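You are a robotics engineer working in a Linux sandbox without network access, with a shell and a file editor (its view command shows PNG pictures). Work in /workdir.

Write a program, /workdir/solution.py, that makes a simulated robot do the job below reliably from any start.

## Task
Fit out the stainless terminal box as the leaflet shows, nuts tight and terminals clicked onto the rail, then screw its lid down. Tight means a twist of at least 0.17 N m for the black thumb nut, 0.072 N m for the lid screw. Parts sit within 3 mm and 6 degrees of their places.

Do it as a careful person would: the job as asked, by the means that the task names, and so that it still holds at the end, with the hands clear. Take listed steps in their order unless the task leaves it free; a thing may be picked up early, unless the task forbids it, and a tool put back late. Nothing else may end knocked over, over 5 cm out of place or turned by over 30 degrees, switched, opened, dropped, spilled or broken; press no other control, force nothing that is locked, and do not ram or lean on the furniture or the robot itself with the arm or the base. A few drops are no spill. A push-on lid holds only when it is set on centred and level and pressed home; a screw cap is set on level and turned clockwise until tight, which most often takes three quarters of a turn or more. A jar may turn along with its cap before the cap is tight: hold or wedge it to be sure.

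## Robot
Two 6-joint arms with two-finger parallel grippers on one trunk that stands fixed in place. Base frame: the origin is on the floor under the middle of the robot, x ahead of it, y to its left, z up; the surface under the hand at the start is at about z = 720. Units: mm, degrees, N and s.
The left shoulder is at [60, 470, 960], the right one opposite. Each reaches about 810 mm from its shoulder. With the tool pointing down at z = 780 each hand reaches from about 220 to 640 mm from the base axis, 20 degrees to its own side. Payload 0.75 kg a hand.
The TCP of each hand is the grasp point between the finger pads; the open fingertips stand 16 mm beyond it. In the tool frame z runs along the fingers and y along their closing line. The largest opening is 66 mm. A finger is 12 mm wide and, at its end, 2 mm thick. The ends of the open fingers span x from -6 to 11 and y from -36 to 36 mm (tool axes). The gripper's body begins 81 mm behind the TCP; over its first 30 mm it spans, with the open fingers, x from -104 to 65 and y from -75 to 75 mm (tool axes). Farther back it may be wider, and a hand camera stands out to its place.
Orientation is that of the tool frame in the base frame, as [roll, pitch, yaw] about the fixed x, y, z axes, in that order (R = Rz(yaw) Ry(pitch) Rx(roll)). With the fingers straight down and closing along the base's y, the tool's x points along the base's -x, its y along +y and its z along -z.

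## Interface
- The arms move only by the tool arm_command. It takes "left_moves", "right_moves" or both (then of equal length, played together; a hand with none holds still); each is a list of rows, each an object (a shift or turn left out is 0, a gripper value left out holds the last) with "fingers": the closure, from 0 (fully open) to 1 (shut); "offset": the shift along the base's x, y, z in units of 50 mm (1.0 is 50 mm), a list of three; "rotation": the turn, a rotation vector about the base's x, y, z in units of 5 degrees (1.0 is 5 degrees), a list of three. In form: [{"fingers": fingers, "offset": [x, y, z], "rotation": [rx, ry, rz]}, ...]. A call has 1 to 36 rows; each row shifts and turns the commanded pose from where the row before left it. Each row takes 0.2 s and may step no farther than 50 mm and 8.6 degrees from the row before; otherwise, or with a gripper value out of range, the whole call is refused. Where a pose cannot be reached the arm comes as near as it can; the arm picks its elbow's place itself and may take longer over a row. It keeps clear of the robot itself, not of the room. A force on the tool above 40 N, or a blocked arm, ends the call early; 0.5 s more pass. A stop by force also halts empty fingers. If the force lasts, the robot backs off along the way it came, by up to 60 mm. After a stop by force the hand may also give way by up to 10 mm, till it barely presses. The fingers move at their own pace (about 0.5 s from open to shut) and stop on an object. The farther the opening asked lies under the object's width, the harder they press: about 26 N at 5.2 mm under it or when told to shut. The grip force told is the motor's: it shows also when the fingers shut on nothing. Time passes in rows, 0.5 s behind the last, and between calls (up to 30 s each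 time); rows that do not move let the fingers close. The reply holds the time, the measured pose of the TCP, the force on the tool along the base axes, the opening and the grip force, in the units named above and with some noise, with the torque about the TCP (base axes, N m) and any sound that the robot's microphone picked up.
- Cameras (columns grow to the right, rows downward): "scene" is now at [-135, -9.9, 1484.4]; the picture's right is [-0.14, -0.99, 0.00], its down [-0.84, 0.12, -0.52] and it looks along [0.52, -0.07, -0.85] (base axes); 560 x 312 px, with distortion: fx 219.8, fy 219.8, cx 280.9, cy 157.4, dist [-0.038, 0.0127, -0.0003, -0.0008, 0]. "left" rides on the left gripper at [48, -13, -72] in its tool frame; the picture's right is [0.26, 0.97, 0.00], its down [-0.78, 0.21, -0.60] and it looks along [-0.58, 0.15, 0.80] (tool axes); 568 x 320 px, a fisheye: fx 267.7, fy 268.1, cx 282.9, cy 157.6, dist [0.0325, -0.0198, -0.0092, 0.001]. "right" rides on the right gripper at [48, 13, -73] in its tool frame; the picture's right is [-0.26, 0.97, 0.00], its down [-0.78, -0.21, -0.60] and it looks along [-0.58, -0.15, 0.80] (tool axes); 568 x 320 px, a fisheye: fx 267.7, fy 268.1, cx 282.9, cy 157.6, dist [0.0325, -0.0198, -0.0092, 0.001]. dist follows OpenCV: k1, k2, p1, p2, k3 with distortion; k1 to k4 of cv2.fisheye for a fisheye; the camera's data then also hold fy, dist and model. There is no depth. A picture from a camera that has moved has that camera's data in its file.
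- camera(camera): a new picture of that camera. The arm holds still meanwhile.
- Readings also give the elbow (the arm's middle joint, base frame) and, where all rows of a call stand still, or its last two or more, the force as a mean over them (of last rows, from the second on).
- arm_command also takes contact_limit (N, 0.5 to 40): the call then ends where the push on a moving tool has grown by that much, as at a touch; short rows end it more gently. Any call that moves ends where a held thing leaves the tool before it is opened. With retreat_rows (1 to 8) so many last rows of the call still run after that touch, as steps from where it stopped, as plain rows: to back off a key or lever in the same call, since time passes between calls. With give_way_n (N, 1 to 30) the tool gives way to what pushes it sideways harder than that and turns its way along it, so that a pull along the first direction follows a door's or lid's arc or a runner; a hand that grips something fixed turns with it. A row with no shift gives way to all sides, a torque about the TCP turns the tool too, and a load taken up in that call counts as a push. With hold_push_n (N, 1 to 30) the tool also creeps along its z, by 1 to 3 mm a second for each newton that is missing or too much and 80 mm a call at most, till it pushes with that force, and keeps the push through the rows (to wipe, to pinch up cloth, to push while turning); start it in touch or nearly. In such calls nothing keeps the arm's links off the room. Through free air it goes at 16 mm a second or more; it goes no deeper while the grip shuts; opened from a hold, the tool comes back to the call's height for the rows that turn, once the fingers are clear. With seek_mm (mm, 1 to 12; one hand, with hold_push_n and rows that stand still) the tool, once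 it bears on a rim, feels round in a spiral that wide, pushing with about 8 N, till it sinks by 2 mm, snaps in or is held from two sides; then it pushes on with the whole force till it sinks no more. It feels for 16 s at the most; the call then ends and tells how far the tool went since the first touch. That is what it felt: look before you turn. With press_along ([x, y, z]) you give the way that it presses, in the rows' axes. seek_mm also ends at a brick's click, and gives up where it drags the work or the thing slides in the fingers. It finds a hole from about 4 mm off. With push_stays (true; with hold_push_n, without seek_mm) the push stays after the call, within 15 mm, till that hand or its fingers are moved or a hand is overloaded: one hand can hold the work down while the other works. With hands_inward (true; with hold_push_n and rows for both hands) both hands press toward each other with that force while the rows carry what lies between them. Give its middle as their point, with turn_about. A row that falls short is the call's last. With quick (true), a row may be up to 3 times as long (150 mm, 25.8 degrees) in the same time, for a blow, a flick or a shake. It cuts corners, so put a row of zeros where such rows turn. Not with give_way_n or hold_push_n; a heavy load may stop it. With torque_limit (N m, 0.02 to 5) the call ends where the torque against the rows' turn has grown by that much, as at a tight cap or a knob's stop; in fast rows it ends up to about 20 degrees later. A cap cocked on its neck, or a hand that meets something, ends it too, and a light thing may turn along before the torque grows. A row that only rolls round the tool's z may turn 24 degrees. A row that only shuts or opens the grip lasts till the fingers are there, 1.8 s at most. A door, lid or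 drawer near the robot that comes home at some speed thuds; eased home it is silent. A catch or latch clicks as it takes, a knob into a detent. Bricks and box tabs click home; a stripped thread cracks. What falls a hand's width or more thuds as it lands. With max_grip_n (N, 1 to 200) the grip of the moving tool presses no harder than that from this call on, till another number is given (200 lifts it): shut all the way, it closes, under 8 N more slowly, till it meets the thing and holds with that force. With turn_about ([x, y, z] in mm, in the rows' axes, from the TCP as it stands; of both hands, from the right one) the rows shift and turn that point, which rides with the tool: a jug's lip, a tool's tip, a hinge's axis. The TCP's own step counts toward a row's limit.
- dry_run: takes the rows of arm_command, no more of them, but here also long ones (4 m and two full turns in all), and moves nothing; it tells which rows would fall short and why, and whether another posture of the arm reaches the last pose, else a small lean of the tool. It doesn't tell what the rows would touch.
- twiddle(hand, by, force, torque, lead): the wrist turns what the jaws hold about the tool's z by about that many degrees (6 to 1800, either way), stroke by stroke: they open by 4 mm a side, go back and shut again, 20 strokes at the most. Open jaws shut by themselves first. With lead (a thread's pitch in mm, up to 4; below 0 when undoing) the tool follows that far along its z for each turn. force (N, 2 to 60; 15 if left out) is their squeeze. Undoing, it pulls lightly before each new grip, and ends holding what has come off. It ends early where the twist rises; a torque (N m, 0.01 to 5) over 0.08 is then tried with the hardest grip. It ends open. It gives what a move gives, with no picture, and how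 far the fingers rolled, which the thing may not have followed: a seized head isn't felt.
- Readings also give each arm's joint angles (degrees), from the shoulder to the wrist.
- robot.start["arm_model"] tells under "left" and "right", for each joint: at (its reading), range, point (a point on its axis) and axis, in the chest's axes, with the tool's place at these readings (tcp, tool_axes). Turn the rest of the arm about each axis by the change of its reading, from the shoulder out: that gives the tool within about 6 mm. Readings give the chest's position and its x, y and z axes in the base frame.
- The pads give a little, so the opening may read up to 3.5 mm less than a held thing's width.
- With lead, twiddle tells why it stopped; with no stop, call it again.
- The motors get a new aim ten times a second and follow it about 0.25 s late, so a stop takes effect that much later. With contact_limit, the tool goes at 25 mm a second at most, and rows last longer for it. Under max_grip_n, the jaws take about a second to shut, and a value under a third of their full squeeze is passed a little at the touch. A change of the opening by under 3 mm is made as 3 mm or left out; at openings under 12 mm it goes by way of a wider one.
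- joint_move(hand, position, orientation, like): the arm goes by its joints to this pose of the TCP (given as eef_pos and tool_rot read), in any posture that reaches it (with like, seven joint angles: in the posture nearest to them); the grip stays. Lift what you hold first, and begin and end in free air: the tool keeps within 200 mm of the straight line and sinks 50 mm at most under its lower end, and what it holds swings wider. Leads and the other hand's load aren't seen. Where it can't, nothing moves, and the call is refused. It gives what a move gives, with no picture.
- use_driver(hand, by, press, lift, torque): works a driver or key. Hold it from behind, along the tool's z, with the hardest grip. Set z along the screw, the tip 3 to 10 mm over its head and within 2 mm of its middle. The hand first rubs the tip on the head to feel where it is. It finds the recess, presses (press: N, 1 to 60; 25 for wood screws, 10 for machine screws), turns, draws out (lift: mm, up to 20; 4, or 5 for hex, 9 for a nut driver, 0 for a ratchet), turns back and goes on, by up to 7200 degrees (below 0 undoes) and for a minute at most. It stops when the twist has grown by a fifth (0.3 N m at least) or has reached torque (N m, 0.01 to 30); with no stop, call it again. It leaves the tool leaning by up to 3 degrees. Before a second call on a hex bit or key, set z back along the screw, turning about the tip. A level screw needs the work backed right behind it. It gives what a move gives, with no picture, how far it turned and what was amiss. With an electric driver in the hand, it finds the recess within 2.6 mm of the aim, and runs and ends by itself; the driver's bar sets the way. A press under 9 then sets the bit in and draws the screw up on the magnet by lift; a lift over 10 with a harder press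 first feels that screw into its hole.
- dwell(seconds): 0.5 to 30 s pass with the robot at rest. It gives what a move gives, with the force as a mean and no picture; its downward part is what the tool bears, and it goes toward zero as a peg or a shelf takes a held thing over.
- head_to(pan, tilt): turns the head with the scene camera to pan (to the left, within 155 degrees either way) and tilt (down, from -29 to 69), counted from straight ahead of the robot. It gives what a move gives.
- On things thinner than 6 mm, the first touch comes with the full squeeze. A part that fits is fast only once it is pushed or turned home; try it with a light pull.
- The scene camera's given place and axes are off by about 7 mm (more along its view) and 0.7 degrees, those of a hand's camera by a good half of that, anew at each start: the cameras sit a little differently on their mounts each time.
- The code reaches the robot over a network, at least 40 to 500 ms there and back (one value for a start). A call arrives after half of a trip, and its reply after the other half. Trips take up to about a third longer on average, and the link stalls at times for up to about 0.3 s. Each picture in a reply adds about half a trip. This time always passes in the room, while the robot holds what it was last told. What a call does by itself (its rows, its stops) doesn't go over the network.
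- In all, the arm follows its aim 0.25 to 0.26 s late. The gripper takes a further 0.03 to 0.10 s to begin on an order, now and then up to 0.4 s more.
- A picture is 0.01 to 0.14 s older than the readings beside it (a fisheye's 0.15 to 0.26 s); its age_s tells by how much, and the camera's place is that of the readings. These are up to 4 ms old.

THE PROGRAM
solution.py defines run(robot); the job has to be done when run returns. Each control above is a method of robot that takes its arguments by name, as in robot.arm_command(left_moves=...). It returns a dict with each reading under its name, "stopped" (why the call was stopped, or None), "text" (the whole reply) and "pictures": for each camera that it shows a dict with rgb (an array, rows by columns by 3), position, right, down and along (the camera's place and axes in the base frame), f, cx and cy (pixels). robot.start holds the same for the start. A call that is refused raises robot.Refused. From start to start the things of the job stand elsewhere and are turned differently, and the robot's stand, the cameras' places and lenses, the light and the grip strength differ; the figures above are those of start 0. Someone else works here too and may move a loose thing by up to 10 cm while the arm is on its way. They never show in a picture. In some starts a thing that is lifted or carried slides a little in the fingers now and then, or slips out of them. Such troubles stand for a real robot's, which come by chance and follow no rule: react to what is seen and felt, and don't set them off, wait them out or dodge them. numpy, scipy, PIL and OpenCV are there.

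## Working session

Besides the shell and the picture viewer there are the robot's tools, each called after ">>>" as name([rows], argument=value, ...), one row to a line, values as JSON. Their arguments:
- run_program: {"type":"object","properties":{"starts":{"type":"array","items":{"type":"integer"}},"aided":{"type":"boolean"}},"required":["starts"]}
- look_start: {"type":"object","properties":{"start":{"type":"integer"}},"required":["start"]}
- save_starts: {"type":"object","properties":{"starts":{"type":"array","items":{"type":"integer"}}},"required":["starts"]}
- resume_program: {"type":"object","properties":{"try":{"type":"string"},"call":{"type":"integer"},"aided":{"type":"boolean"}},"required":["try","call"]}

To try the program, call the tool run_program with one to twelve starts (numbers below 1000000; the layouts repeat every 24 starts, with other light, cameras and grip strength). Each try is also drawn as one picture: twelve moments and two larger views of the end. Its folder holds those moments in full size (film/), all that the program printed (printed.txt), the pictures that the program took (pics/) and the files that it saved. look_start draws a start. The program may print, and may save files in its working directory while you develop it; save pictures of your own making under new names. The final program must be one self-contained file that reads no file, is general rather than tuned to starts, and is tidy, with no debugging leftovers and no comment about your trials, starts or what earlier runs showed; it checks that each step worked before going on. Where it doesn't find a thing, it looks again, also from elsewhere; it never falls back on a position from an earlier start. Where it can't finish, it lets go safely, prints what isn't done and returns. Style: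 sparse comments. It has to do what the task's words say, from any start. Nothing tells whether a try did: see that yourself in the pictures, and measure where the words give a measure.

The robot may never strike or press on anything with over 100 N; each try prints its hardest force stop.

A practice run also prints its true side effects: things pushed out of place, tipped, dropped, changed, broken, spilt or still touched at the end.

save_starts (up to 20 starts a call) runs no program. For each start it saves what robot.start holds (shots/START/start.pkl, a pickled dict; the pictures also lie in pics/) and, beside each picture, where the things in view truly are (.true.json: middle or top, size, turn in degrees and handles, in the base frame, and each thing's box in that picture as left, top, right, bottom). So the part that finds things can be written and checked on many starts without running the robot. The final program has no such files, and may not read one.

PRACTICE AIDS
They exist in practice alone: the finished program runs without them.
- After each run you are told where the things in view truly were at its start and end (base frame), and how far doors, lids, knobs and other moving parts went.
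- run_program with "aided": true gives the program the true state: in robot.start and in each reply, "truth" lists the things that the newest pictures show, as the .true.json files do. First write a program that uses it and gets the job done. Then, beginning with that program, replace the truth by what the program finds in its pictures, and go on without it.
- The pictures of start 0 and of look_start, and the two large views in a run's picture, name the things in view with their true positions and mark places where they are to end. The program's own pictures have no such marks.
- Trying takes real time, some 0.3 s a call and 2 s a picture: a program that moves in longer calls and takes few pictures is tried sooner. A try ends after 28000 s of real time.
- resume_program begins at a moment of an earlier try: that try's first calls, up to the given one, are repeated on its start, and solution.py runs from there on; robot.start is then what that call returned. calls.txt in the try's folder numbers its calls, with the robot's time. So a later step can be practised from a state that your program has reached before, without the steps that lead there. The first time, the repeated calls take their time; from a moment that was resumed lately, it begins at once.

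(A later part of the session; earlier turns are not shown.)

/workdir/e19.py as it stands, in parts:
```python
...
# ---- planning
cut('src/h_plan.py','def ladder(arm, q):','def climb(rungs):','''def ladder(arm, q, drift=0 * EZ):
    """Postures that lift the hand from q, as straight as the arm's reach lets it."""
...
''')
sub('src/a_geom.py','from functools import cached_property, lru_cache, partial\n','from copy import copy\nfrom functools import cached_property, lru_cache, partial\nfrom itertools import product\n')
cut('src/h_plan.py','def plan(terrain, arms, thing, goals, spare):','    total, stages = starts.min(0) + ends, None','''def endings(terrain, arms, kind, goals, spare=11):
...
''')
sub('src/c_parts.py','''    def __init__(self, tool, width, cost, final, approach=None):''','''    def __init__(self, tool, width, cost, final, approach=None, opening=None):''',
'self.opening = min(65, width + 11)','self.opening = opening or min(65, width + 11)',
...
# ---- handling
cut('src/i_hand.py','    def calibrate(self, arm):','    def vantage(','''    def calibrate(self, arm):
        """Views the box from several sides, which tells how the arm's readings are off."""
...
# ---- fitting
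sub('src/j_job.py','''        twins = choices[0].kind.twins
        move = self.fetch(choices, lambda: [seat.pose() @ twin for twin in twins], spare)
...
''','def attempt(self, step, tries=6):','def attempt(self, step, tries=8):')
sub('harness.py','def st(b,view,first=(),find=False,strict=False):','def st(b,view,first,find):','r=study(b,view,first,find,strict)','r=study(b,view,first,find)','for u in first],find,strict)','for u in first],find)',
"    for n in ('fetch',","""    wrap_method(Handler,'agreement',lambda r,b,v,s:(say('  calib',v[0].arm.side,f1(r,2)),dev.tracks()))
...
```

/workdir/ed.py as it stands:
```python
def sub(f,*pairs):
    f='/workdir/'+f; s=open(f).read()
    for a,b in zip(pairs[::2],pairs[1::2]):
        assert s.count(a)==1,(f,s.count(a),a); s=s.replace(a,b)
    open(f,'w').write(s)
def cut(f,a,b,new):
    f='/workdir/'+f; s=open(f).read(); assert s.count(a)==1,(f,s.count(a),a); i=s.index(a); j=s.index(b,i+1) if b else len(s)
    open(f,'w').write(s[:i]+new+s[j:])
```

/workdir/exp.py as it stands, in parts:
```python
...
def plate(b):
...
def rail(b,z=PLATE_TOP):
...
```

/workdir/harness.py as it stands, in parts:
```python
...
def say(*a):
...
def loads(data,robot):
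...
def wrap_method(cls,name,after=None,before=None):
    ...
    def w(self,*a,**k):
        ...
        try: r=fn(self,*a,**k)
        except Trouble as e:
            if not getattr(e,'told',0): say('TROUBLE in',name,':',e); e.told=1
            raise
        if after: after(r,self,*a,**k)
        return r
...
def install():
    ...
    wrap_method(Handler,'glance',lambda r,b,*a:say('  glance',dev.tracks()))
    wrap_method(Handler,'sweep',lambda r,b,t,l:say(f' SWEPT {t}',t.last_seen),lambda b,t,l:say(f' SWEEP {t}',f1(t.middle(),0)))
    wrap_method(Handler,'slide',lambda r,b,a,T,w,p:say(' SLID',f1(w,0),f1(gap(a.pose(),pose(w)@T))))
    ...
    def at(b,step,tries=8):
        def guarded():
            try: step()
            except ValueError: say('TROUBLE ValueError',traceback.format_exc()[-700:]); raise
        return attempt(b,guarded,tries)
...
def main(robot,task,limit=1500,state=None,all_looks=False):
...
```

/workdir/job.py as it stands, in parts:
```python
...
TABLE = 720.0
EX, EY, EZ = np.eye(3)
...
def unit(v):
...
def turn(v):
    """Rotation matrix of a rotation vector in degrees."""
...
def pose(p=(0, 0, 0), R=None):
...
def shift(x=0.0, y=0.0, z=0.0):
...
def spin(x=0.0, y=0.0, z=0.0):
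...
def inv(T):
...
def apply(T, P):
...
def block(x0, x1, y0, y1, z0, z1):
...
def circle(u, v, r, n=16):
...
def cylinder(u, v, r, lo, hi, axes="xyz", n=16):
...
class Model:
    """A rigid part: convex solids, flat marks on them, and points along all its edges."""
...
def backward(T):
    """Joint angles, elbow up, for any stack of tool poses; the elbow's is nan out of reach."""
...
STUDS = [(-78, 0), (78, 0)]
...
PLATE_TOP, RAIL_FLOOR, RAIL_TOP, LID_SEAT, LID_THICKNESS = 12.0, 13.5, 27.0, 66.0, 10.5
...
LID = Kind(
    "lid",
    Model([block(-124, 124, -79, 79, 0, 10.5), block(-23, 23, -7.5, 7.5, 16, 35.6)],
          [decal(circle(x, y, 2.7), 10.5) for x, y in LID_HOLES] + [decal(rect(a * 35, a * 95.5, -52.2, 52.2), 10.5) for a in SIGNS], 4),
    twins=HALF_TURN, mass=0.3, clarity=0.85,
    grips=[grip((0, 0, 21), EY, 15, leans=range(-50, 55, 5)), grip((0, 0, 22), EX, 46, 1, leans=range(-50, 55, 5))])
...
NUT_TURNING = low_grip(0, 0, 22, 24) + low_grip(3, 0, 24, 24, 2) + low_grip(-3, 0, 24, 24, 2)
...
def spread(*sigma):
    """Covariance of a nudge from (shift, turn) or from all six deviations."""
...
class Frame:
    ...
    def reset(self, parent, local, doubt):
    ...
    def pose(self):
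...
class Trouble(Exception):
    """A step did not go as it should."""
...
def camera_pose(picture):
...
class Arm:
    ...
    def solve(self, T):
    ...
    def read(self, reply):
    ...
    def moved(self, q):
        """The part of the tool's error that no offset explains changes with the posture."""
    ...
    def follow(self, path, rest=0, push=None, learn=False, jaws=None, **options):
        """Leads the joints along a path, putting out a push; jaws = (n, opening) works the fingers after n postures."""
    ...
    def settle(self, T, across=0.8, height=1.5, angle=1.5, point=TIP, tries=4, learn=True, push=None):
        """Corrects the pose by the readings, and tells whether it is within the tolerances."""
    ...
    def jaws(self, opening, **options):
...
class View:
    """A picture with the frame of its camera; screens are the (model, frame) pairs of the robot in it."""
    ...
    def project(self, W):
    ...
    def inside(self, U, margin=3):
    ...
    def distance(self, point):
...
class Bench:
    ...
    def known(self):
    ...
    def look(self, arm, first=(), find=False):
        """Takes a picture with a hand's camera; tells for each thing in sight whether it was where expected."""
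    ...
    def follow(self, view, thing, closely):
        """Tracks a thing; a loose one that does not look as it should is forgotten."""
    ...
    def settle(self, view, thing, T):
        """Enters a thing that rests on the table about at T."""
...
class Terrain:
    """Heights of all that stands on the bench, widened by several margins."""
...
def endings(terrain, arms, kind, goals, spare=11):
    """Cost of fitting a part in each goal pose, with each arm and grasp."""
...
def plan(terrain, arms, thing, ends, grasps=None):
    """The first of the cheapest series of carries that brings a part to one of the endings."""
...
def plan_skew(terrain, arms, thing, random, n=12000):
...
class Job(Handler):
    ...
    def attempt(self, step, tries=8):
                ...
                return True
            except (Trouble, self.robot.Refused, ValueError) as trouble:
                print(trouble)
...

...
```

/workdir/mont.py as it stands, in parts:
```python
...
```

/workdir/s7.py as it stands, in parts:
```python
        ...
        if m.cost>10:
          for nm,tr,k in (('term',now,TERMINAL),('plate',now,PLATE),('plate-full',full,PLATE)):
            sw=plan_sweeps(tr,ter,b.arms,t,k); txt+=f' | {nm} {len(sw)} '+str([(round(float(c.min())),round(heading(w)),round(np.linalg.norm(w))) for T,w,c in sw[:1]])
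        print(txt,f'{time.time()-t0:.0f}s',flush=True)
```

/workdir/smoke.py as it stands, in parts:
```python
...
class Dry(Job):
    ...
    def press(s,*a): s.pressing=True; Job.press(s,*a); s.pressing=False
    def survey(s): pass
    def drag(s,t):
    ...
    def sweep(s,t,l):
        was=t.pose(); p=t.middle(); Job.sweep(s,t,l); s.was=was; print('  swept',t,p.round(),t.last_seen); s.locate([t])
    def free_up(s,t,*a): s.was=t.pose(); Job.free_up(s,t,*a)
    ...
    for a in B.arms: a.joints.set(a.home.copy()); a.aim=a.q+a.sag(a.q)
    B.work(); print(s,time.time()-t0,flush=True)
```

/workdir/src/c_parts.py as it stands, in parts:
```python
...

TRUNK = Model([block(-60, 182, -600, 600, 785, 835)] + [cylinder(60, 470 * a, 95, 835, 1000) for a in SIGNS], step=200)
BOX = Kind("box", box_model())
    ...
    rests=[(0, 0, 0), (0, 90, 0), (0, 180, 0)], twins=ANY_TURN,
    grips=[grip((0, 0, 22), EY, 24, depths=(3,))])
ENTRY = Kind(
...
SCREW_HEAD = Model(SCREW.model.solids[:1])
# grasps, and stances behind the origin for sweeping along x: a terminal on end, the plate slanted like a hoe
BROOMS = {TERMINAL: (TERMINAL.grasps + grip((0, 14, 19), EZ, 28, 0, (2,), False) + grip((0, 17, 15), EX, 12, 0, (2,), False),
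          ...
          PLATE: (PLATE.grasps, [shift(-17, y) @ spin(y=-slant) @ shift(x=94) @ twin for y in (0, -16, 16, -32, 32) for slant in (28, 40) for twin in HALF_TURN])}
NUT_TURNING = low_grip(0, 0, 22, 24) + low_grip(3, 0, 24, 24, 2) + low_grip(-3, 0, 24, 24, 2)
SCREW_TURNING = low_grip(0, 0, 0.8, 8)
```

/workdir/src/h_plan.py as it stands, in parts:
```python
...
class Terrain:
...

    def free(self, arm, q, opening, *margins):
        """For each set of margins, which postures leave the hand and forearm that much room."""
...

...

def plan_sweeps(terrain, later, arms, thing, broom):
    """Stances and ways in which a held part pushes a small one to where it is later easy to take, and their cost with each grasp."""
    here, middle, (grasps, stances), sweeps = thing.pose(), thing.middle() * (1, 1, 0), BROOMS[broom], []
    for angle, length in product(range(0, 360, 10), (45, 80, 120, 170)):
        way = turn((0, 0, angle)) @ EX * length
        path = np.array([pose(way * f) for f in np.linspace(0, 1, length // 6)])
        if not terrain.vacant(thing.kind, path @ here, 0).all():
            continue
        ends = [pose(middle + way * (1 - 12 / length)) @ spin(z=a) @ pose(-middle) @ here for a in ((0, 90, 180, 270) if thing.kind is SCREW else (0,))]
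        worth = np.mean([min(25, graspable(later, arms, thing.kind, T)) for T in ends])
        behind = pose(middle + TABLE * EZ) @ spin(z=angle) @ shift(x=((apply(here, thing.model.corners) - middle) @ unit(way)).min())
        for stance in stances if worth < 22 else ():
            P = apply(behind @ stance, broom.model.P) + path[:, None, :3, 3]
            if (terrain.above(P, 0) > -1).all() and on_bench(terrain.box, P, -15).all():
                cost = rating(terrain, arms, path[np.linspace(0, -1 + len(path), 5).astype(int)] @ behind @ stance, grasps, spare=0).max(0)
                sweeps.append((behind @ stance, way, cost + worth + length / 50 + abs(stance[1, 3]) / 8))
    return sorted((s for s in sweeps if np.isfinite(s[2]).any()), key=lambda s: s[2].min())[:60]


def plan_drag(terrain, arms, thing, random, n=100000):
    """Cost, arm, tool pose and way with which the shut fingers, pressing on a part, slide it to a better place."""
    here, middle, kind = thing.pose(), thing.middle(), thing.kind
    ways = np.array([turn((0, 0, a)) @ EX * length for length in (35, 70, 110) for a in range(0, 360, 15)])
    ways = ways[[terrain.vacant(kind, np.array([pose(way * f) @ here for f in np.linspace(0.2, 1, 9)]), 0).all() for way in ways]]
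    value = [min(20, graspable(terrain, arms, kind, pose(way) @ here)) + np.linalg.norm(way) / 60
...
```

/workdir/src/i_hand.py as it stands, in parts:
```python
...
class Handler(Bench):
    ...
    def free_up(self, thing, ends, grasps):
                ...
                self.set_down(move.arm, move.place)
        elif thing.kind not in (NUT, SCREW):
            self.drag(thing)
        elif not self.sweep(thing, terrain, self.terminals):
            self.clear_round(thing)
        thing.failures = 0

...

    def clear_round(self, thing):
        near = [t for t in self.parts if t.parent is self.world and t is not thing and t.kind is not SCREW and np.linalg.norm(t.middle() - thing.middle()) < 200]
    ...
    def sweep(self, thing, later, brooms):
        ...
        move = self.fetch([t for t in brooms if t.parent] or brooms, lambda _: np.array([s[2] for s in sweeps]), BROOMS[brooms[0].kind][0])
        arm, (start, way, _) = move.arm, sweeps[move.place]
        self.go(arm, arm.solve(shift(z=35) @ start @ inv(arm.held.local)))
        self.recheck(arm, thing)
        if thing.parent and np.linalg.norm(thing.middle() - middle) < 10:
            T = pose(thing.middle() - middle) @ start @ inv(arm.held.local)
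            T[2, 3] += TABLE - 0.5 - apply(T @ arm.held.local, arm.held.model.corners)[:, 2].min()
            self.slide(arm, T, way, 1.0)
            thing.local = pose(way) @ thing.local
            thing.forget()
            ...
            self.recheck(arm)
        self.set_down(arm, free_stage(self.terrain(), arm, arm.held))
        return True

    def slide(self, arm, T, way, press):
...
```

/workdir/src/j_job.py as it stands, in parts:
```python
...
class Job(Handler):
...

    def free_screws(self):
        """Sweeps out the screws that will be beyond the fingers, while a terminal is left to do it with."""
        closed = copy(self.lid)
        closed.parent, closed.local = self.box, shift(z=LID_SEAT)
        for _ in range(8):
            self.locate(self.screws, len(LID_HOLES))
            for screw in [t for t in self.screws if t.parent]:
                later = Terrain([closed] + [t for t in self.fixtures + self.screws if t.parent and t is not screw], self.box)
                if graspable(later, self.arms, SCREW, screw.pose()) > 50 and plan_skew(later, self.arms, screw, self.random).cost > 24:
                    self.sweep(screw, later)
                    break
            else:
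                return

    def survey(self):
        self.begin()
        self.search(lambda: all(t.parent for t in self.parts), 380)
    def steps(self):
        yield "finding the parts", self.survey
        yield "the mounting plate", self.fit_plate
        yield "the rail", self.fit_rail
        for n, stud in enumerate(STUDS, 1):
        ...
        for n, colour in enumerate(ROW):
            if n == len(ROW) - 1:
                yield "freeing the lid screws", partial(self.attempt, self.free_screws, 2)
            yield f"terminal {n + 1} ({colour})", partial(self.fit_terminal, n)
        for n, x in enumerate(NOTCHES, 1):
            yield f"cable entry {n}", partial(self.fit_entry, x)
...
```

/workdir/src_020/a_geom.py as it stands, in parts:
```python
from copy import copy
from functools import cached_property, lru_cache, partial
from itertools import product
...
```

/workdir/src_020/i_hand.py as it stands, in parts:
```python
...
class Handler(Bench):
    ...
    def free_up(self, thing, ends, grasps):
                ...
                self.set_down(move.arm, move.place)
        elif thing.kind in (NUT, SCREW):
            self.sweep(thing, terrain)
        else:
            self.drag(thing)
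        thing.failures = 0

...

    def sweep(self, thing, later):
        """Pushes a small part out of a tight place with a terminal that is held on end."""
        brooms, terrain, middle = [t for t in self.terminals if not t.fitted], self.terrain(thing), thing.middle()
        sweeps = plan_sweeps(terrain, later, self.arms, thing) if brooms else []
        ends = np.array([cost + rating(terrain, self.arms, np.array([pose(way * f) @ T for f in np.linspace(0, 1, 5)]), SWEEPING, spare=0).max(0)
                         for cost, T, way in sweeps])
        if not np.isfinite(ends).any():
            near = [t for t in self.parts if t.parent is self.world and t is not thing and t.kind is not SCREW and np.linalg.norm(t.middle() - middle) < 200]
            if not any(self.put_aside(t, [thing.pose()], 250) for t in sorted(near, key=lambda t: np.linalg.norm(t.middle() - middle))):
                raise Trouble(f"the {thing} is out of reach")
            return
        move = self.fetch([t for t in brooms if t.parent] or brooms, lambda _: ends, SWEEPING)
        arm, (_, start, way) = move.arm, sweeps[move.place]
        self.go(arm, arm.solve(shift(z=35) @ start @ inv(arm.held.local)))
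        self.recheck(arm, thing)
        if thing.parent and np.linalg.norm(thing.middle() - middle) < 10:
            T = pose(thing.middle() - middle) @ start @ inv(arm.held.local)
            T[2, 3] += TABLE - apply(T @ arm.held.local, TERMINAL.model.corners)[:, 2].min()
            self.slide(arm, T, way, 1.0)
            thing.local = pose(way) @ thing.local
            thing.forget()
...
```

View /workdir/v/a.png

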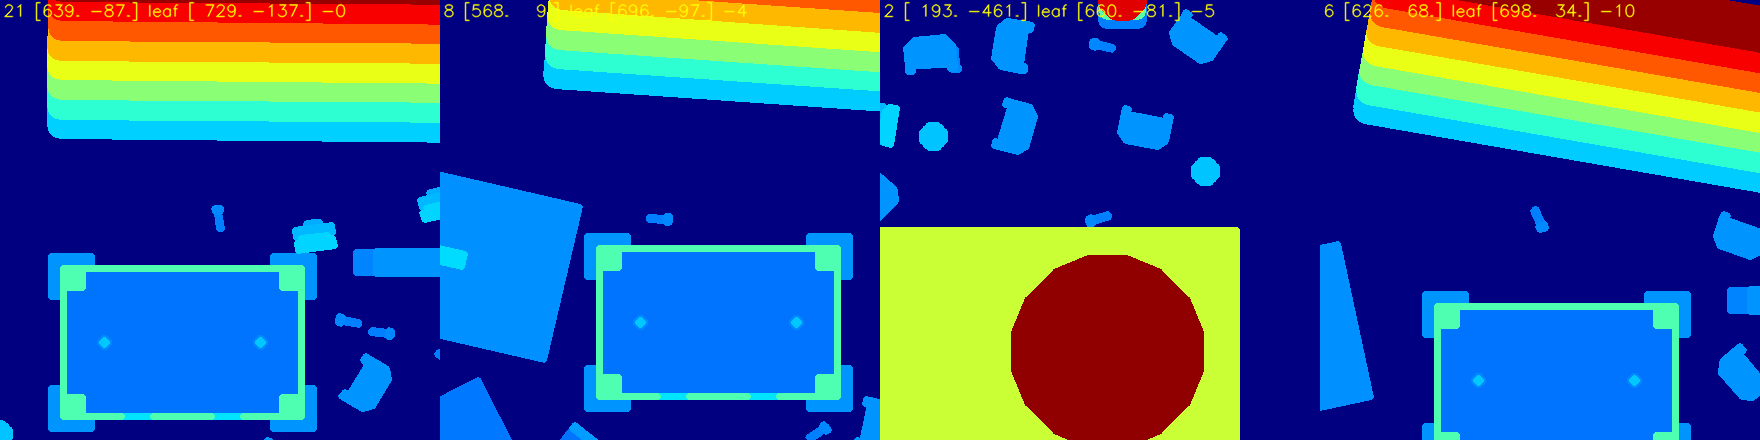

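```bash
cd /workdir && python - <<'EOF'
from ed import *
cut('src/c_parts.py','# grasps, and stances','NUT_TURNING','''

def hoe(half, offsets, slants):
    """Stances of a long part that is slanted to pull along x with its end, and what each costs."""
    return [(shift(x=-5) @ spin(z=yaw) @ shift(-8 / np.tan(np.radians(slant)), y) @ spin(y=-slant) @ shift(x=half) @ twin, 5 * abs(y / offsets[-1]) + abs(yaw) / 10)
            for y in offsets for yaw in (-24, -12, 0, 12, 24) for slant in slants for twin in HALF_TURN]


STEEP = [a * lean for a in SIGNS for lean in range(25, 60, 5)]
BROOMS = {TERMINAL: (TERMINAL.grasps + grip((0, 14, 19), EZ, 28, 0, (2,), False) + grip((0, 17, 15), EX, 12, 0, (2,), False),
                     [(shift(x=-11) @ twin @ TERMINAL.rests[3], 0) for twin in HALF_TURN]),
          PLATE: (sum((grip((x, 39.8, 9), EY, 12, abs(x) / 10, leans=STEEP) for x in (-25, 0, 25)), []), hoe(94, np.linspace(-42, 42, 9), (22, 32, 42))),
          RAIL: (sum((grip((x, 0, 8), EY, 35, abs(x) / 20, leans=STEEP) for x in (-70, -40, 40, 70)), []), hoe(92, (-4, 0, 4), (30, 40, 50, 60)))}
''')
cut('src/h_plan.py','def plan_sweeps(','def plan_drag(','''def plan_sweeps(terrain, later, arms, thing, broom):
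    """Stances and ways in which a held part pushes a small one to where it is later easy to take, and their cost with each grasp."""
    here, middle, grasps, sweeps = thing.pose(), thing.middle() * (1, 1, 0), BROOMS[broom][0], []
    stances, extra = map(np.array, zip(*BROOMS[broom][1]))
    for angle, length in product(range(0, 360, 10), (45, 80, 120, 170)):
        way = turn((0, 0, angle)) @ EX * length
        path = np.array([pose(way * f) for f in np.linspace(0, 1, 4 * (length // 24) + 1)])
        if not terrain.vacant(thing.kind, path @ here, 0).all():
            continue
        ends = [pose(middle + way * (1 - 12 / length)) @ spin(z=a) @ pose(-middle) @ here for a in ((0, 90, 180, 270) if thing.kind is SCREW else (0,))]
        worth = np.mean([min(25, graspable(later, arms, thing.kind, T)) for T in ends])
        if worth > 22:
            continue
        starts = pose(middle + TABLE * EZ) @ spin(z=angle) @ shift(x=((apply(here, thing.model.corners) - middle) @ unit(way)).min()) @ stances
        P = np.r_[broom.model.corners, broom.model.P[::5]] @ np.swapaxes(starts[:, :3, :3], 1, 2) + starts[:, None, :3, 3]
        k, cost = np.flatnonzero(np.all([(terrain.above(P + T[:3, 3], 0) > -1).all(1) for T in path], 0)), 0
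        for T in path[::len(path) // 4]:
            cost = np.maximum(cost, rating(terrain, arms, T @ starts[k], grasps, spare=0))
            k, cost = k[np.isfinite(cost).any(1)], cost[np.isfinite(cost).any(1)]
        sweeps += [(starts[i], way, c + extra[i] + worth + length / 50) for i, c in zip(k, cost)]
    return sorted(sweeps, key=lambda s: s[2].min())[:60]


''')
EOF
sh build.sh; sed -i "s/(('term',now,TERMINAL),('plate',now,PLATE),('plate-full',full,PLATE))/(('plate',now,PLATE),('rail',now,RAIL))/; s/round(np.linalg.norm(w))) for/round(np.linalg.norm(w)),'slant',round(abs(np.degrees(np.arcsin(T[2,0])))),'y',round(apply(inv(T),t.middle())[1])) for/" s7.py
(timeout 500 python s7.py 6 21 > /tmp/s1.txt 2>&1 & timeout 500 python s7.py 8 2 > /tmp/s2.txt 2>&1; wait); cat /tmp/s1.txt /tmp/s2.txt
```

```text
6 [626.  68.] skew inf w0 | plate 60 [(4, 100, 170, 'slant', 32, 'y', 0)] | rail 60 [(5, 110, 170, 'slant', 30, 'y', 0)] 19s
21 [639. -87.] skew inf w0 | plate 0 [] | rail 34 [(21, -90, 170, 'slant', 30, 'y', 2)] 10s
8 [ 354. -149.] skew 5 w8 3s
8 [568.   9.] skew inf w0 | plate 22 [(11, 90, 170, 'slant', 22, 'y', 42)] | rail 38 [(7, 80, 170, 'slant', 30, 'y', -3)] 12s
2 [ 587. -139.] skew 8 w8 2s
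2 [ 193. -461.] skew inf w0 | plate 3 [(23, -90, 170, 'slant', 32, 'y', -42)] | rail 0 [] 23s
```

```bash
cd /workdir && cat > s9.py <<'EOF'
from s3 import *
b,t=list(hard(2))[1]
def test(tag):
    ter=Terrain([u for u in b.known() if u is not t],b.box); m=plan_skew(ter,b.arms,t,np.random.default_rng(0),40000)
    print(tag,f'{m.cost:.1f}',m.grasp and (round(m.grasp.width),m.arm.solve(t.pose()@m.grasp.approach).round(),np.degrees(np.arcsin((t.pose()@m.grasp.approach)[2,:2])).round()),flush=True)
print(t.pose().round(2)); test('base')
JOINT_HIGH[2]=165; test('J3'); JOINT_HIGH[2]=150
JOINT_HIGH[5]=173; JOINT_LOW[5]=-173; test('J6'); JOINT_HIGH[5]=166; JOINT_LOW[5]=-166
for f in (178,174,170,165):
    job.TRUNK=Model([block(-60, f, -600, 600, 785, 835)] + [cylinder(60, 470 * a, 95, 835, 1000) for a in SIGNS], step=200); test(f)
EOF
python s9.py; grep -n 'lid screw\[1[89]' runs/01[37]_start2/log.txt | cut -c1-250
```

```text
[[  -0.03   -0.96   -0.29  190.72]
 [   0.11   -0.29    0.95 -455.03]
 [  -0.99    0.      0.11  723.93]
 [   0.      0.      0.      1.  ]]
base inf None
J3 inf None
J6 inf None
178 17.3 (8, array([  -6.,   32.,  138.,   13.,   52., -137.]), array([-31.,  25.]))
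174 13.1 (8, array([  8.,  25., 144.,  -2.,  41.,  87.]), array([  1., -30.]))
170 14.2 (8, array([ -5.,  31., 138.,  10.,  50.,  39.]), array([ 31., -22.]))
165 13.2 (8, array([ -7.,  31., 139.,  12.,  49.,  27.]), array([ 35., -15.]))
runs/017_start2/log.txt:21:27 79   look r 5.3s fing 0.98/0/170 drive 0.80/1/33 blue  0.90/2/85 blue  0.94/1/97 green 0.94/0/134 green 0.91/1/127 red t 0.99/0/103 cable 0.86/2/191 thumb 0.95/0/84 white 0.88/0/61 lid s 0.87/4/50 lid s 0.71/0/44 +green 
```

```bash
cd /workdir && cat > s10.py <<'EOF'
import harness,glob,json,cv2,pickle
from harness import *
from mont import *
d='runs/017_start2'; L=open(d+'/log.txt').read().split('\n')
st=sorted(int(f.split('_')[-1][:-4]) for f in glob.glob(d+'/state_*.pkl')); b=harness.loads(open(f'{d}/state_{st[0]}.pkl','rb').read(),None)
print([t.middle().round() for t in b.screws if t.parent])
cams=[int(l.split()[0]) for l in open(d+'/calls.txt') if 'camera' in l]; pics=sorted((f for f in glob.glob(d+'/pics/*.png') if '/000_' not in f),key=lambda f:int(f.split('/')[-1].split('_')[0]))
ims=[]; arm=b.arms[0]
for n,f in zip(cams,pics):
    if 'right' not in f: continue
    p=json.load(open(f[:-3]+'json')); p['rgb']=cv2.imread(f)[...,::-1].copy()
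    arm.moved(backward(shift(*-arm.shoulder)@camera_pose(p)@inv(arm.nominal_mount))); v=View(p,arm.camera)
    u=v.project(np.array([191,-457,723.]))
    if v.inside(u,30) and v.distance((191,-457,723))<420 and apply(inv(v.eye.pose()),(191,-457,723))[2]>0:
        im=np.ascontiguousarray(p['rgb'][...,::-1]); cv2.circle(im,tuple(u.round().astype(int)),12,(0,0,255),1)
        for x,z,c in ((182,835,(0,255,255)),(182,785,(255,0,255))):
            for w in v.project(np.c_[np.full(40,x),np.linspace(-600,-250,40),np.full(40,z)]): cv2.circle(im,tuple(w.round().astype(int)),1,c,-1)
        ims.append(lab(im,f'{n} {v.eye.pose()[:3,3].round()}'))
print(len(ims)); mont(ims[:6],3)
EOF
python s10.py
```

```text
[array([ 347., -318.,  723.]), array([ 581., -138.,  723.]), array([ 361., -466.,  723.]), array([ 189., -463.,  723.]), array([ 537., -188.,  723.])]
2
```

View /workdir/v/a.png

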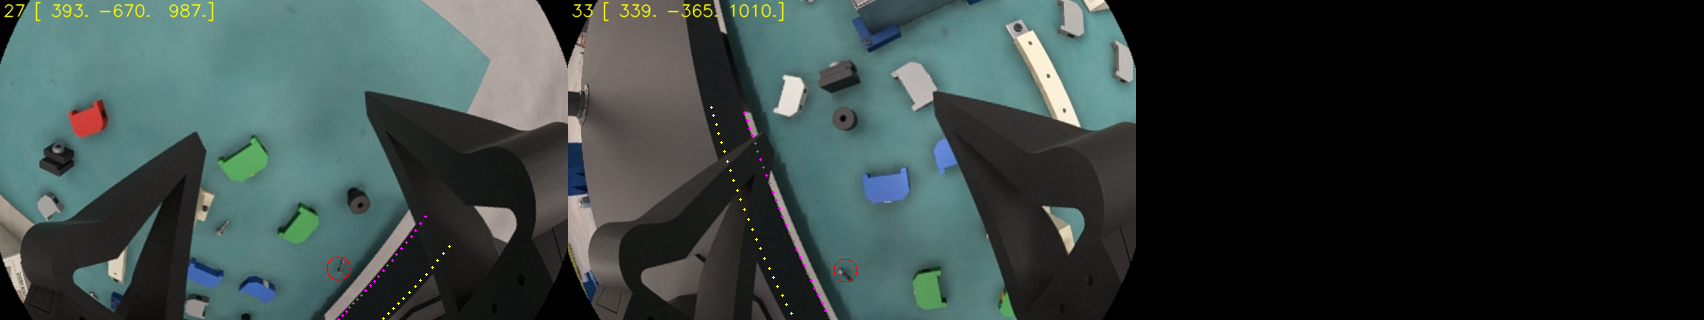

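```bash
cd /workdir && python - <<'EOF'
from ed import *
sub('src/c_parts.py','TRUNK = Model([block(-60, 182, -600, 600, 785, 835)]','TRUNK_FRONT = 182\nTRUNK = Model([block(-60, TRUNK_FRONT, -600, 600, 785, 835)]')
sub('src/h_plan.py',
'''    def free(self, arm, q, opening, *margins):''','''    def clears(self, P):
        """Which points touch nothing; low ones may be a little way under the trunk."""
        return (self.above(P, 0) > -1) | (np.abs(P[..., 0] - TRUNK_FRONT + 10) < 15) & (P[..., 2] < TABLE + 24)

    def free(self, arm, q, opening, *margins):''',
'[(terrain.above(P + T[:3, 3], 0) > -1).all(1) for T in path]','[terrain.clears(P + T[:3, 3]).all(1) for T in path]',
'product(range(0, 360, 10), (45, 80, 120, 170)):','product(range(0, 360, 10), (50, 85, 125, 170, 220)):',
'''        if not terrain.vacant(thing.kind, path @ here, 0).all():
            continue
''','''        if not terrain.vacant(thing.kind, path[1:] @ here, 0).all():
            continue
''',
'sweeps += [(starts[i], way, c + extra[i] + worth + length / 50) for i, c in zip(k, cost)]','sweeps += [(starts[i], way, c + extra[i] + worth / 2 + length / 50) for i, c in zip(k, cost)]')
sub('src/c_parts.py','hoe(92, (-4, 0, 4), (30, 40, 50, 60)))}','hoe(92, (-6, -3, 0, 3, 6), (30, 40, 50, 60)))}')
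cut('src/i_hand.py','    def clear_round(','        arm, (start, way, _) =','''    def sweep(self, thing, later):
        """Pushes a small part out of a tight place with another part, or clears the way for that."""
        middle, kinds = thing.middle(), {t.kind for t in self.parts if t.kind in BROOMS and not t.fitted}
        loose = [t for t in self.parts if t.parent is self.world and t is not thing and t.kind is not SCREW]

        def best(*but):
            plans = [(plan_sweeps(self.terrain(thing, *but, *[t for t in (self.plate, self.rail) if t.kind is k]), later, self.arms, thing, k), k) for k in kinds]
            return min((p for p in plans if p[0]), key=lambda p: p[0][0][2].min() + 3 * (p[1] is not PLATE), default=([], None))

        sweeps, kind = best()
        if not sweeps:
            sweeps, _ = best(*loose)
            line = middle + np.outer(np.linspace(0, 1.3, 8), sweeps[0][1] if sweeps else 0 * EZ)
            apart = {t: t.model.depth(apply(inv(t.pose()), line)).min() for t in loose}
            if not any(self.put_aside(t, [pose(p) for p in line], 120) for t in sorted(loose, key=apart.get) if apart[t] < 120):
                raise Trouble(f"the {thing} is out of reach")
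            return
        brooms = [t for t in self.parts if t.kind is kind and not t.fitted]
        move = self.fetch([t for t in brooms if t.parent] or brooms, lambda _: np.array([s[2] for s in sweeps]), BROOMS[kind][0])
''')
sub('src/i_hand.py',
'''        self.go(arm, arm.solve(shift(z=35) @ start @ inv(arm.held.local)))
        self.recheck(arm, thing)
''','''        self.go(arm, arm.solve(pose(35 * (EZ + unit(way))) @ start @ inv(arm.held.local)))
        self.recheck(arm, thing)
''',
'''            self.slide(arm, T, way, 1.0)
''','''            arm.line(shift(z=32) @ T)
            self.slide(arm, T, way, 1.0)
''',
'''        self.set_down(arm, free_stage(self.terrain(), arm, arm.held))
        return True
''','''        self.set_down(arm, free_stage(self.terrain(), arm, arm.held))
''',
'''        elif thing.kind not in (NUT, SCREW):
            self.drag(thing)
        elif not self.sweep(thing, terrain, self.terminals):
            self.clear_round(thing)
''','''        elif thing.kind in (NUT, SCREW):
            self.sweep(thing, terrain)
        else:
            self.drag(thing)
''')
cut('src/j_job.py','    def free_screws(','    def survey(','''    def free_screws(self):
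        """Sweeps out the screws that will be beyond the fingers, while there are parts left to do it with."""
        closed = copy(self.lid)
        closed.parent, closed.local = self.box, shift(z=LID_SEAT)
        for _ in range(10):
            with suppress(Trouble):
                self.locate(self.screws, len(LID_HOLES))
            for screw in [t for t in self.screws if t.parent]:
                later = Terrain([closed] + [t for t in self.fixtures + self.screws if t.parent and t is not screw], self.box)
                if graspable(later, self.arms, SCREW, screw.pose()) > 50 and plan_skew(later, self.arms, screw, self.random).cost > 15:
                    self.sweep(screw, later)
                    break
            else:
                return

''')
sub('src/j_job.py','''        yield "the mounting plate", self.fit_plate
''','''        yield "freeing the lid screws", partial(self.attempt, self.free_screws, 2)
        yield "the mounting plate", self.fit_plate
''',
'''            if n == len(ROW) - 1:
                yield "freeing the lid screws", partial(self.attempt, self.free_screws, 2)
''','')
sub('src/a_geom.py','from copy import copy\n','from contextlib import suppress\nfrom copy import copy\n')
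sub('smoke.py',"was=t.pose(); p=t.middle(); Job.sweep(s,t,l); s.was=was;","was=t.pose(); p=t.middle(); Job.sweep(s,t,l); s.was=was; VERB and print('   time',time.time()-t0);",
"    B.work(); print","    if os.environ.get('FREE'): B.free_screws(); print(s,time.time()-t0); continue\n    B.work(); print")
EOF
sh build.sh; (FREE=1 V=1 timeout 550 python smoke.py 6 21 > /tmp/s1.txt 2>&1 & FREE=1 V=1 timeout 550 python smoke.py 2 8 > /tmp/s2.txt 2>&1; wait); tail -30 /tmp/s1.txt | cut -c1-200; tail -30 /tmp/s2.txt | cut -c1-200
```

```text
   pick mounting plate [298. 338. 730.] left 9 True True
   time 37.429356813430786
  swept lid screw [626.  68. 723.] [596.65 235.09 723.17]
6 37.699477672576904
   pick rail [350.  36. 737.] right 22 True True
   time 15.924872636795044
  swept lid screw [639. -87. 723.] [ 668.38 -253.92  723.16]
21 16.172115325927734
   pick mounting plate [290. 179. 730.] right 16 True True
   time 43.85750389099121
  swept lid screw [ 193. -461.  723.] [ 272.54 -432.37  723.17]
2 46.03953790664673
   pick rail [293.  32. 737.] left 24 True True
   time 23.878762006759644
  swept lid screw [568.   9. 723.] [626.44 169.16 723.19]
8 30.604145526885986
```

```bash
cd /workdir && grep -v '^[0-9]* [0-9]*    \(line\|settle\)' runs/018_start13/log.txt | awk '$1>=100 && $1<=125' | cut -c1-200 | head -30; cat > s11.py <<'EOF'
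import harness
from harness import *
b=harness.loads(open('runs/018_start13/state_114.pkl','rb').read(),None)
print(b.box.pose().round(1),b.leaflet.pose().round(1),[(str(t),t.middle().round()) for t in b.nuts+[b.rail,b.plate] if t.parent])
for stud in STUDS:
    T=b.box.pose()@shift(*stud,RAIL_FLOOR+6.5); ter=b.terrain()
    e=endings(ter,b.arms,NUT,T@np.array(NUT.twins),7); print(stud,T[:3,3].round(),e.min(),np.isfinite(e).sum())
    for dz in (2,4,8): print(dz,endings(ter,b.arms,NUT,shift(z=dz)@T@np.array(NUT.twins),7).min())
    print(best_stroke(ter,b.arms,b.box.pose()@shift(*stud,RAIL_FLOOR),NUT_TURNING,31)[::3])
    for t in b.nuts:
        if t.parent and not t.fitted: print(plan(b.terrain(t),b.arms,t,e).cost)
EOF
python s11.py
```

```text
101 296   TRUE ing plate [565 -100 739] y-90 t0 | inal rail [565 -100 773] y-90 t0
101 296   look r 0.4s box 0.85/3/94 rail 0.86/1/233 mount 0.95/4/108 inhand [0.1 0.1 0.9 -0.7 -0.0 -0.1]
105 302   lower to 14.5: True h 15.0 [-0.4 -0.4 15.0 -0.4 0.1 0.1]
108 307   lower to 0.0: True h -0.0 [0.3 0.4 -0.0 -0.2 -0.1 0.1]
111 312   press (6, 10): False
112 313    jaws 43.0 -> 43.5 0.0N
114 316   TRUE ing plate [565 -100 739] y-90 t0 | inal rail [565 -100 749] y-90 t0
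114 316   look r 0.5s fing 0.75/2/169 box 0.87/15/137 rail 0.88/1/254 mount 0.97/6/163 blue  0.91/0/18 
114 316   CHECK rail [-0.1 -0.2 1.6 0.4 0.5 -0.0]
114 316 DONE fit_rail lags [0.11 0.20 -0.23 0.12 0.29 -0.05] [0.12 0.04 -0.09 0.04 0.20 -0.07]
114 316 STATE 114 
114 316 STEP tighten_nut (-78, 0)
114 316 STEP start_nut (-78, 0)
114 316  MAKE ROOM thumb nut False
114 316 TROUBLE in fetch : the thumb nut cannot be brought to its place
114 316 STEP tighten_nut (-78, 0)
114 316 STEP start_nut (-78, 0)
114 316  MAKE ROOM thumb nut False
114 316 TROUBLE in fetch : the thumb nut cannot be brought to its place
114 316 STEP tighten_nut (-78, 0)
114 316 STEP start_nut (-78, 0)
114 316  MAKE ROOM thumb nut False
114 316 TROUBLE in fetch : the thumb nut cannot be brought to its place
114 316 GAVE UP thumb nut 1
114 316 STEP tighten_nut (78, 0)
114 316 STEP start_nut (78, 0)
114 316  PICK thumb nut [638 -262 734] right cost 0.9 lean 10 w 24 final True square True
115 345   go r [18 57 47 3 68 136] [-0.1 0.0 1.0 0.1 0.1 0.2]
116 345   TRUE ing plate [565 -100 739] y-90 t0 | inal rail [565 -100 749] y-90 t0
116 345   look r 1.7s fing 0.90/1/170 thumb 0.82/1/73 box 0.58/7/269 screw 0.98/3/68 drive 0.71/2/85 mount 0.98/1/54 rail 0.82/6/185 grey  0.56/2/132 grey  0.73/1/95 green 0.88/1/162 grey  0.84/1/56 b
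[[ -0.    1.    0.  562.7]
 [ -1.   -0.   -0.  -97.7]
 [ -0.   -0.    1.  720. ]
 [  0.    0.    0.    1. ]] [[  1.   -0.1  -0.  713.1]
 [  0.1   1.   -0.  -33.5]
 [  0.    0.    1.  720. ]
 [  0.    0.    0.    1. ]] [('thumb nut', array([ 428., -155.,  734.])), ('thumb nut', array([ 638., -262.,  734.])), ('rail', array([562., -98., 751.])), ('mounting plate', array([562., -98., 739.]))]
(-78, 0) [563. -20. 740.] inf 0
2 inf
4 5.790502
8 5.706149
(np.float64(13.709472593085207), np.int64(-189))Traceback (most recent call last):
  File "/workdir/s11.py", line 11, in <module>
    if t.parent and not t.fitted: print(plan(b.terrain(t),b.arms,t,e).cost)
                                        ~~~~^^^^^^^^^^^^^^^^^^^^^^^^^
  File "/workdir/job.py", line 1549, in plan
    starts += min(thing.failures, 3) * np.random.default_rng(thing.failures).uniform(0, 2, starts.shape[1])
                  ^^^^^^^^^^^^^^
AttributeError: 'Thing' object has no attribute 'failures'
```

```bash
cd /workdir && python - <<'EOF'
from ed import *
sub('src/c_parts.py','    grips=[grip((0, 0, 22), EY, 24, depths=(3,))])','    grips=[grip((0, 0, 22), EY, 24, depths=(3,)), grip((0, 0, 24), EY, 24, 8)])')
EOF
sh build.sh; cat > s12.py <<'EOF'
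from p1 import *
for s in (0,1,2,3,5,11,13,15,16,17,21):
    b=staged(s); out=[]
    b.plate.reset(b.box,shift(z=9),spread(0,0)); b.rail.reset(b.box,shift(z=12),spread(0,0)); b.lid.reset(b.box,shift(z=LID_SEAT),spread(0,0))
    ter=Terrain(b.fixtures+[b.plate,b.rail],b.box)
    for stud in STUDS:
        r=best_stroke(ter,b.arms,b.box.pose()@shift(*stud,RAIL_FLOOR),NUT_TURNING,31); e=endings(ter,b.arms,NUT,b.box.pose()@shift(*stud,RAIL_FLOOR+6.5)@np.array(NUT.twins),7).min()
        out.append(f'N {r[1].side[0]}{r[3]-r[4]} g{r[2].cost:.0f} l{np.degrees(np.arcsin(r[2].tool[2,0])):.0f} e{e:.0f}')
    ter=Terrain(b.fixtures+[b.lid],b.box)
    for h in LID_HOLES:
        r=best_stroke(ter,b.arms,b.lid.pose()@shift(*h,LID_THICKNESS),SCREW_TURNING,15); out.append(f'S {r[1].side[0]}{r[3]-r[4]} l{np.degrees(np.arcsin(r[2].tool[2,0])):.0f}')
    print(s,BOXES[s],' | '.join(out),flush=True)
EOF
python s12.py
```

```text
0 (465, -50) N l48 g0 l-10 e0 | N r120 g0 l10 e0 | S l120 l-20 | S r180 l0 | S r180 l0 | S l180 l0
1 (465, -100) N r72 g2 l-20 e0 | N r120 g0 l20 e0 | S l96 l-30 | S r180 l0 | S r180 l0 | S l180 l0
2 (415, -100) N l48 g0 l-10 e0 | N r120 g0 l20 e0 | S l120 l-20 | S r180 l0 | S r180 l0 | S r180 l0
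3 (465, 50) N l48 g0 l-5 e0 | N l72 g0 l-20 e0 | S l180 l0 | S r180 l0 | S r120 l-20 | S l180 l0
5 (515, 50) N l48 g0 l-5 e0 | N r30 g0 l-20 e3 | S l144 l-15 | S r180 l0 | S r96 l-30 | S l180 l0
11 (465, 0) N l48 g0 l-5 e0 | N r180 g0 l5 e0 | S l180 l-5 | S r180 l0 | S r180 l-5 | S l180 l0
13 (565, -100) N r18 g2 l-40 e9 | N r96 g0 l0 e0 | S l48 l-50 | S r180 l0 | S r120 l-20 | S l120 l-30
15 (515, -100) N r30 g0 l-30 e2 | N r120 g0 l10 e0 | S l72 l-40 | S r180 l0 | S r180 l-5 | S l144 l-15
16 (415, 100) N l48 g0 l-5 e0 | N l120 g0 l-20 e0 | S l180 l0 | S r180 l0 | S r120 l-20 | S l180 l0
17 (415, 0) N l48 g0 l-5 e0 | N r120 g0 l10 e0 | S l180 l0 | S r180 l0 | S r180 l0 | S l180 l0
21 (515, -50) N l30 g0 l-20 e3 | N r144 g0 l5 e0 | S l96 l-30 | S r180 l0 | S r144 l-15 | S l180 l0
```

```bash
cd /workdir && python - <<'EOF'
from ed import *
sub('src/j_job.py','            except (Trouble, self.robot.Refused, ValueError) as trouble:','            except Exception as trouble:')
sub('harness.py',"            except ValueError: say('TROUBLE ValueError',traceback.format_exc()[-700:]); raise","            except Trouble as e:\n                if not getattr(e,'told',0): say('TROUBLE',e)\n                raise\n            except Exception: say('TROUBLE Error',traceback.format_exc()[-900:]); raise",
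"say(f' SWEPT {t}',t.last_seen)","say(f' SWEPT {t}',t.last_seen,t.parent is not None)")
EOF
sh build.sh; cat > exp8.py <<'EOF'
from harness import *
import harness
def task(b,n):
    b.work(); say('WORK ENDED',sum(t.fitted for t in b.parts))
    if sum(t.fitted for t in b.screws)==4 and n%2==0:
        ter=b.terrain(b.lid); m=plan(ter,b.arms,b.lid,endings(ter,b.arms,LID,[b.lid.pose()])); arm=m.arm; T=b.lid.pose()@m.twin@m.grasp.tool
        arm.opening=m.grasp.opening; b.go(arm,b.hover(ter,arm,T,40)); b.look(arm,[b.box]); arm.line(T); arm.settle(T); arm.jaws(0); q=arm.q; z=arm.pose()[2,3]; out=[]
        try:
            for F in (2,4,7,10): arm.follow([q],3,push=F*EZ); out.append(round(arm.pose()[2,3]-z,1))
            arm.follow([q],3,push=-3*EZ)
        except Trouble as e: out.append(str(e))
        say('PULL',arm.width,out); arm.jaws(m.grasp.opening); b.lift_clear(arm); b.park()
EOF
cat > solution.py <<'EOF'
import sys
sys.path.insert(0,'/workdir')
import harness, exp8
def run(robot):
    harness.main(robot, exp8.task, limit=6300)
EOF
(timeout 400 python smoke.py 13 > /tmp/s1.txt 2>&1 & timeout 400 python smoke.py 21 > /tmp/s2.txt 2>&1; wait); cat /tmp/s1.txt /tmp/s2.txt | cut -c1-200; python -m pyflakes job.py 2>&1 | head; python -c "
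import harness; harness.install()"; df -h /workdir | tail -1; du -sh runs; free -m | head -2
```

```text
The box is fitted out and closed.
13 113.25084280967712
  swept lid screw [639. -87. 723.] [ 668.38 -253.92  723.16]
The box is fitted out and closed.
21 160.91278553009033
python3.13: No module named pyflakes
/dev/vda        252G  3.4G   78G   5% /
1.8G	runs
               total        used        free      shared  buff/cache   available
Mem:            3984         346        3518          13         350        3638
```

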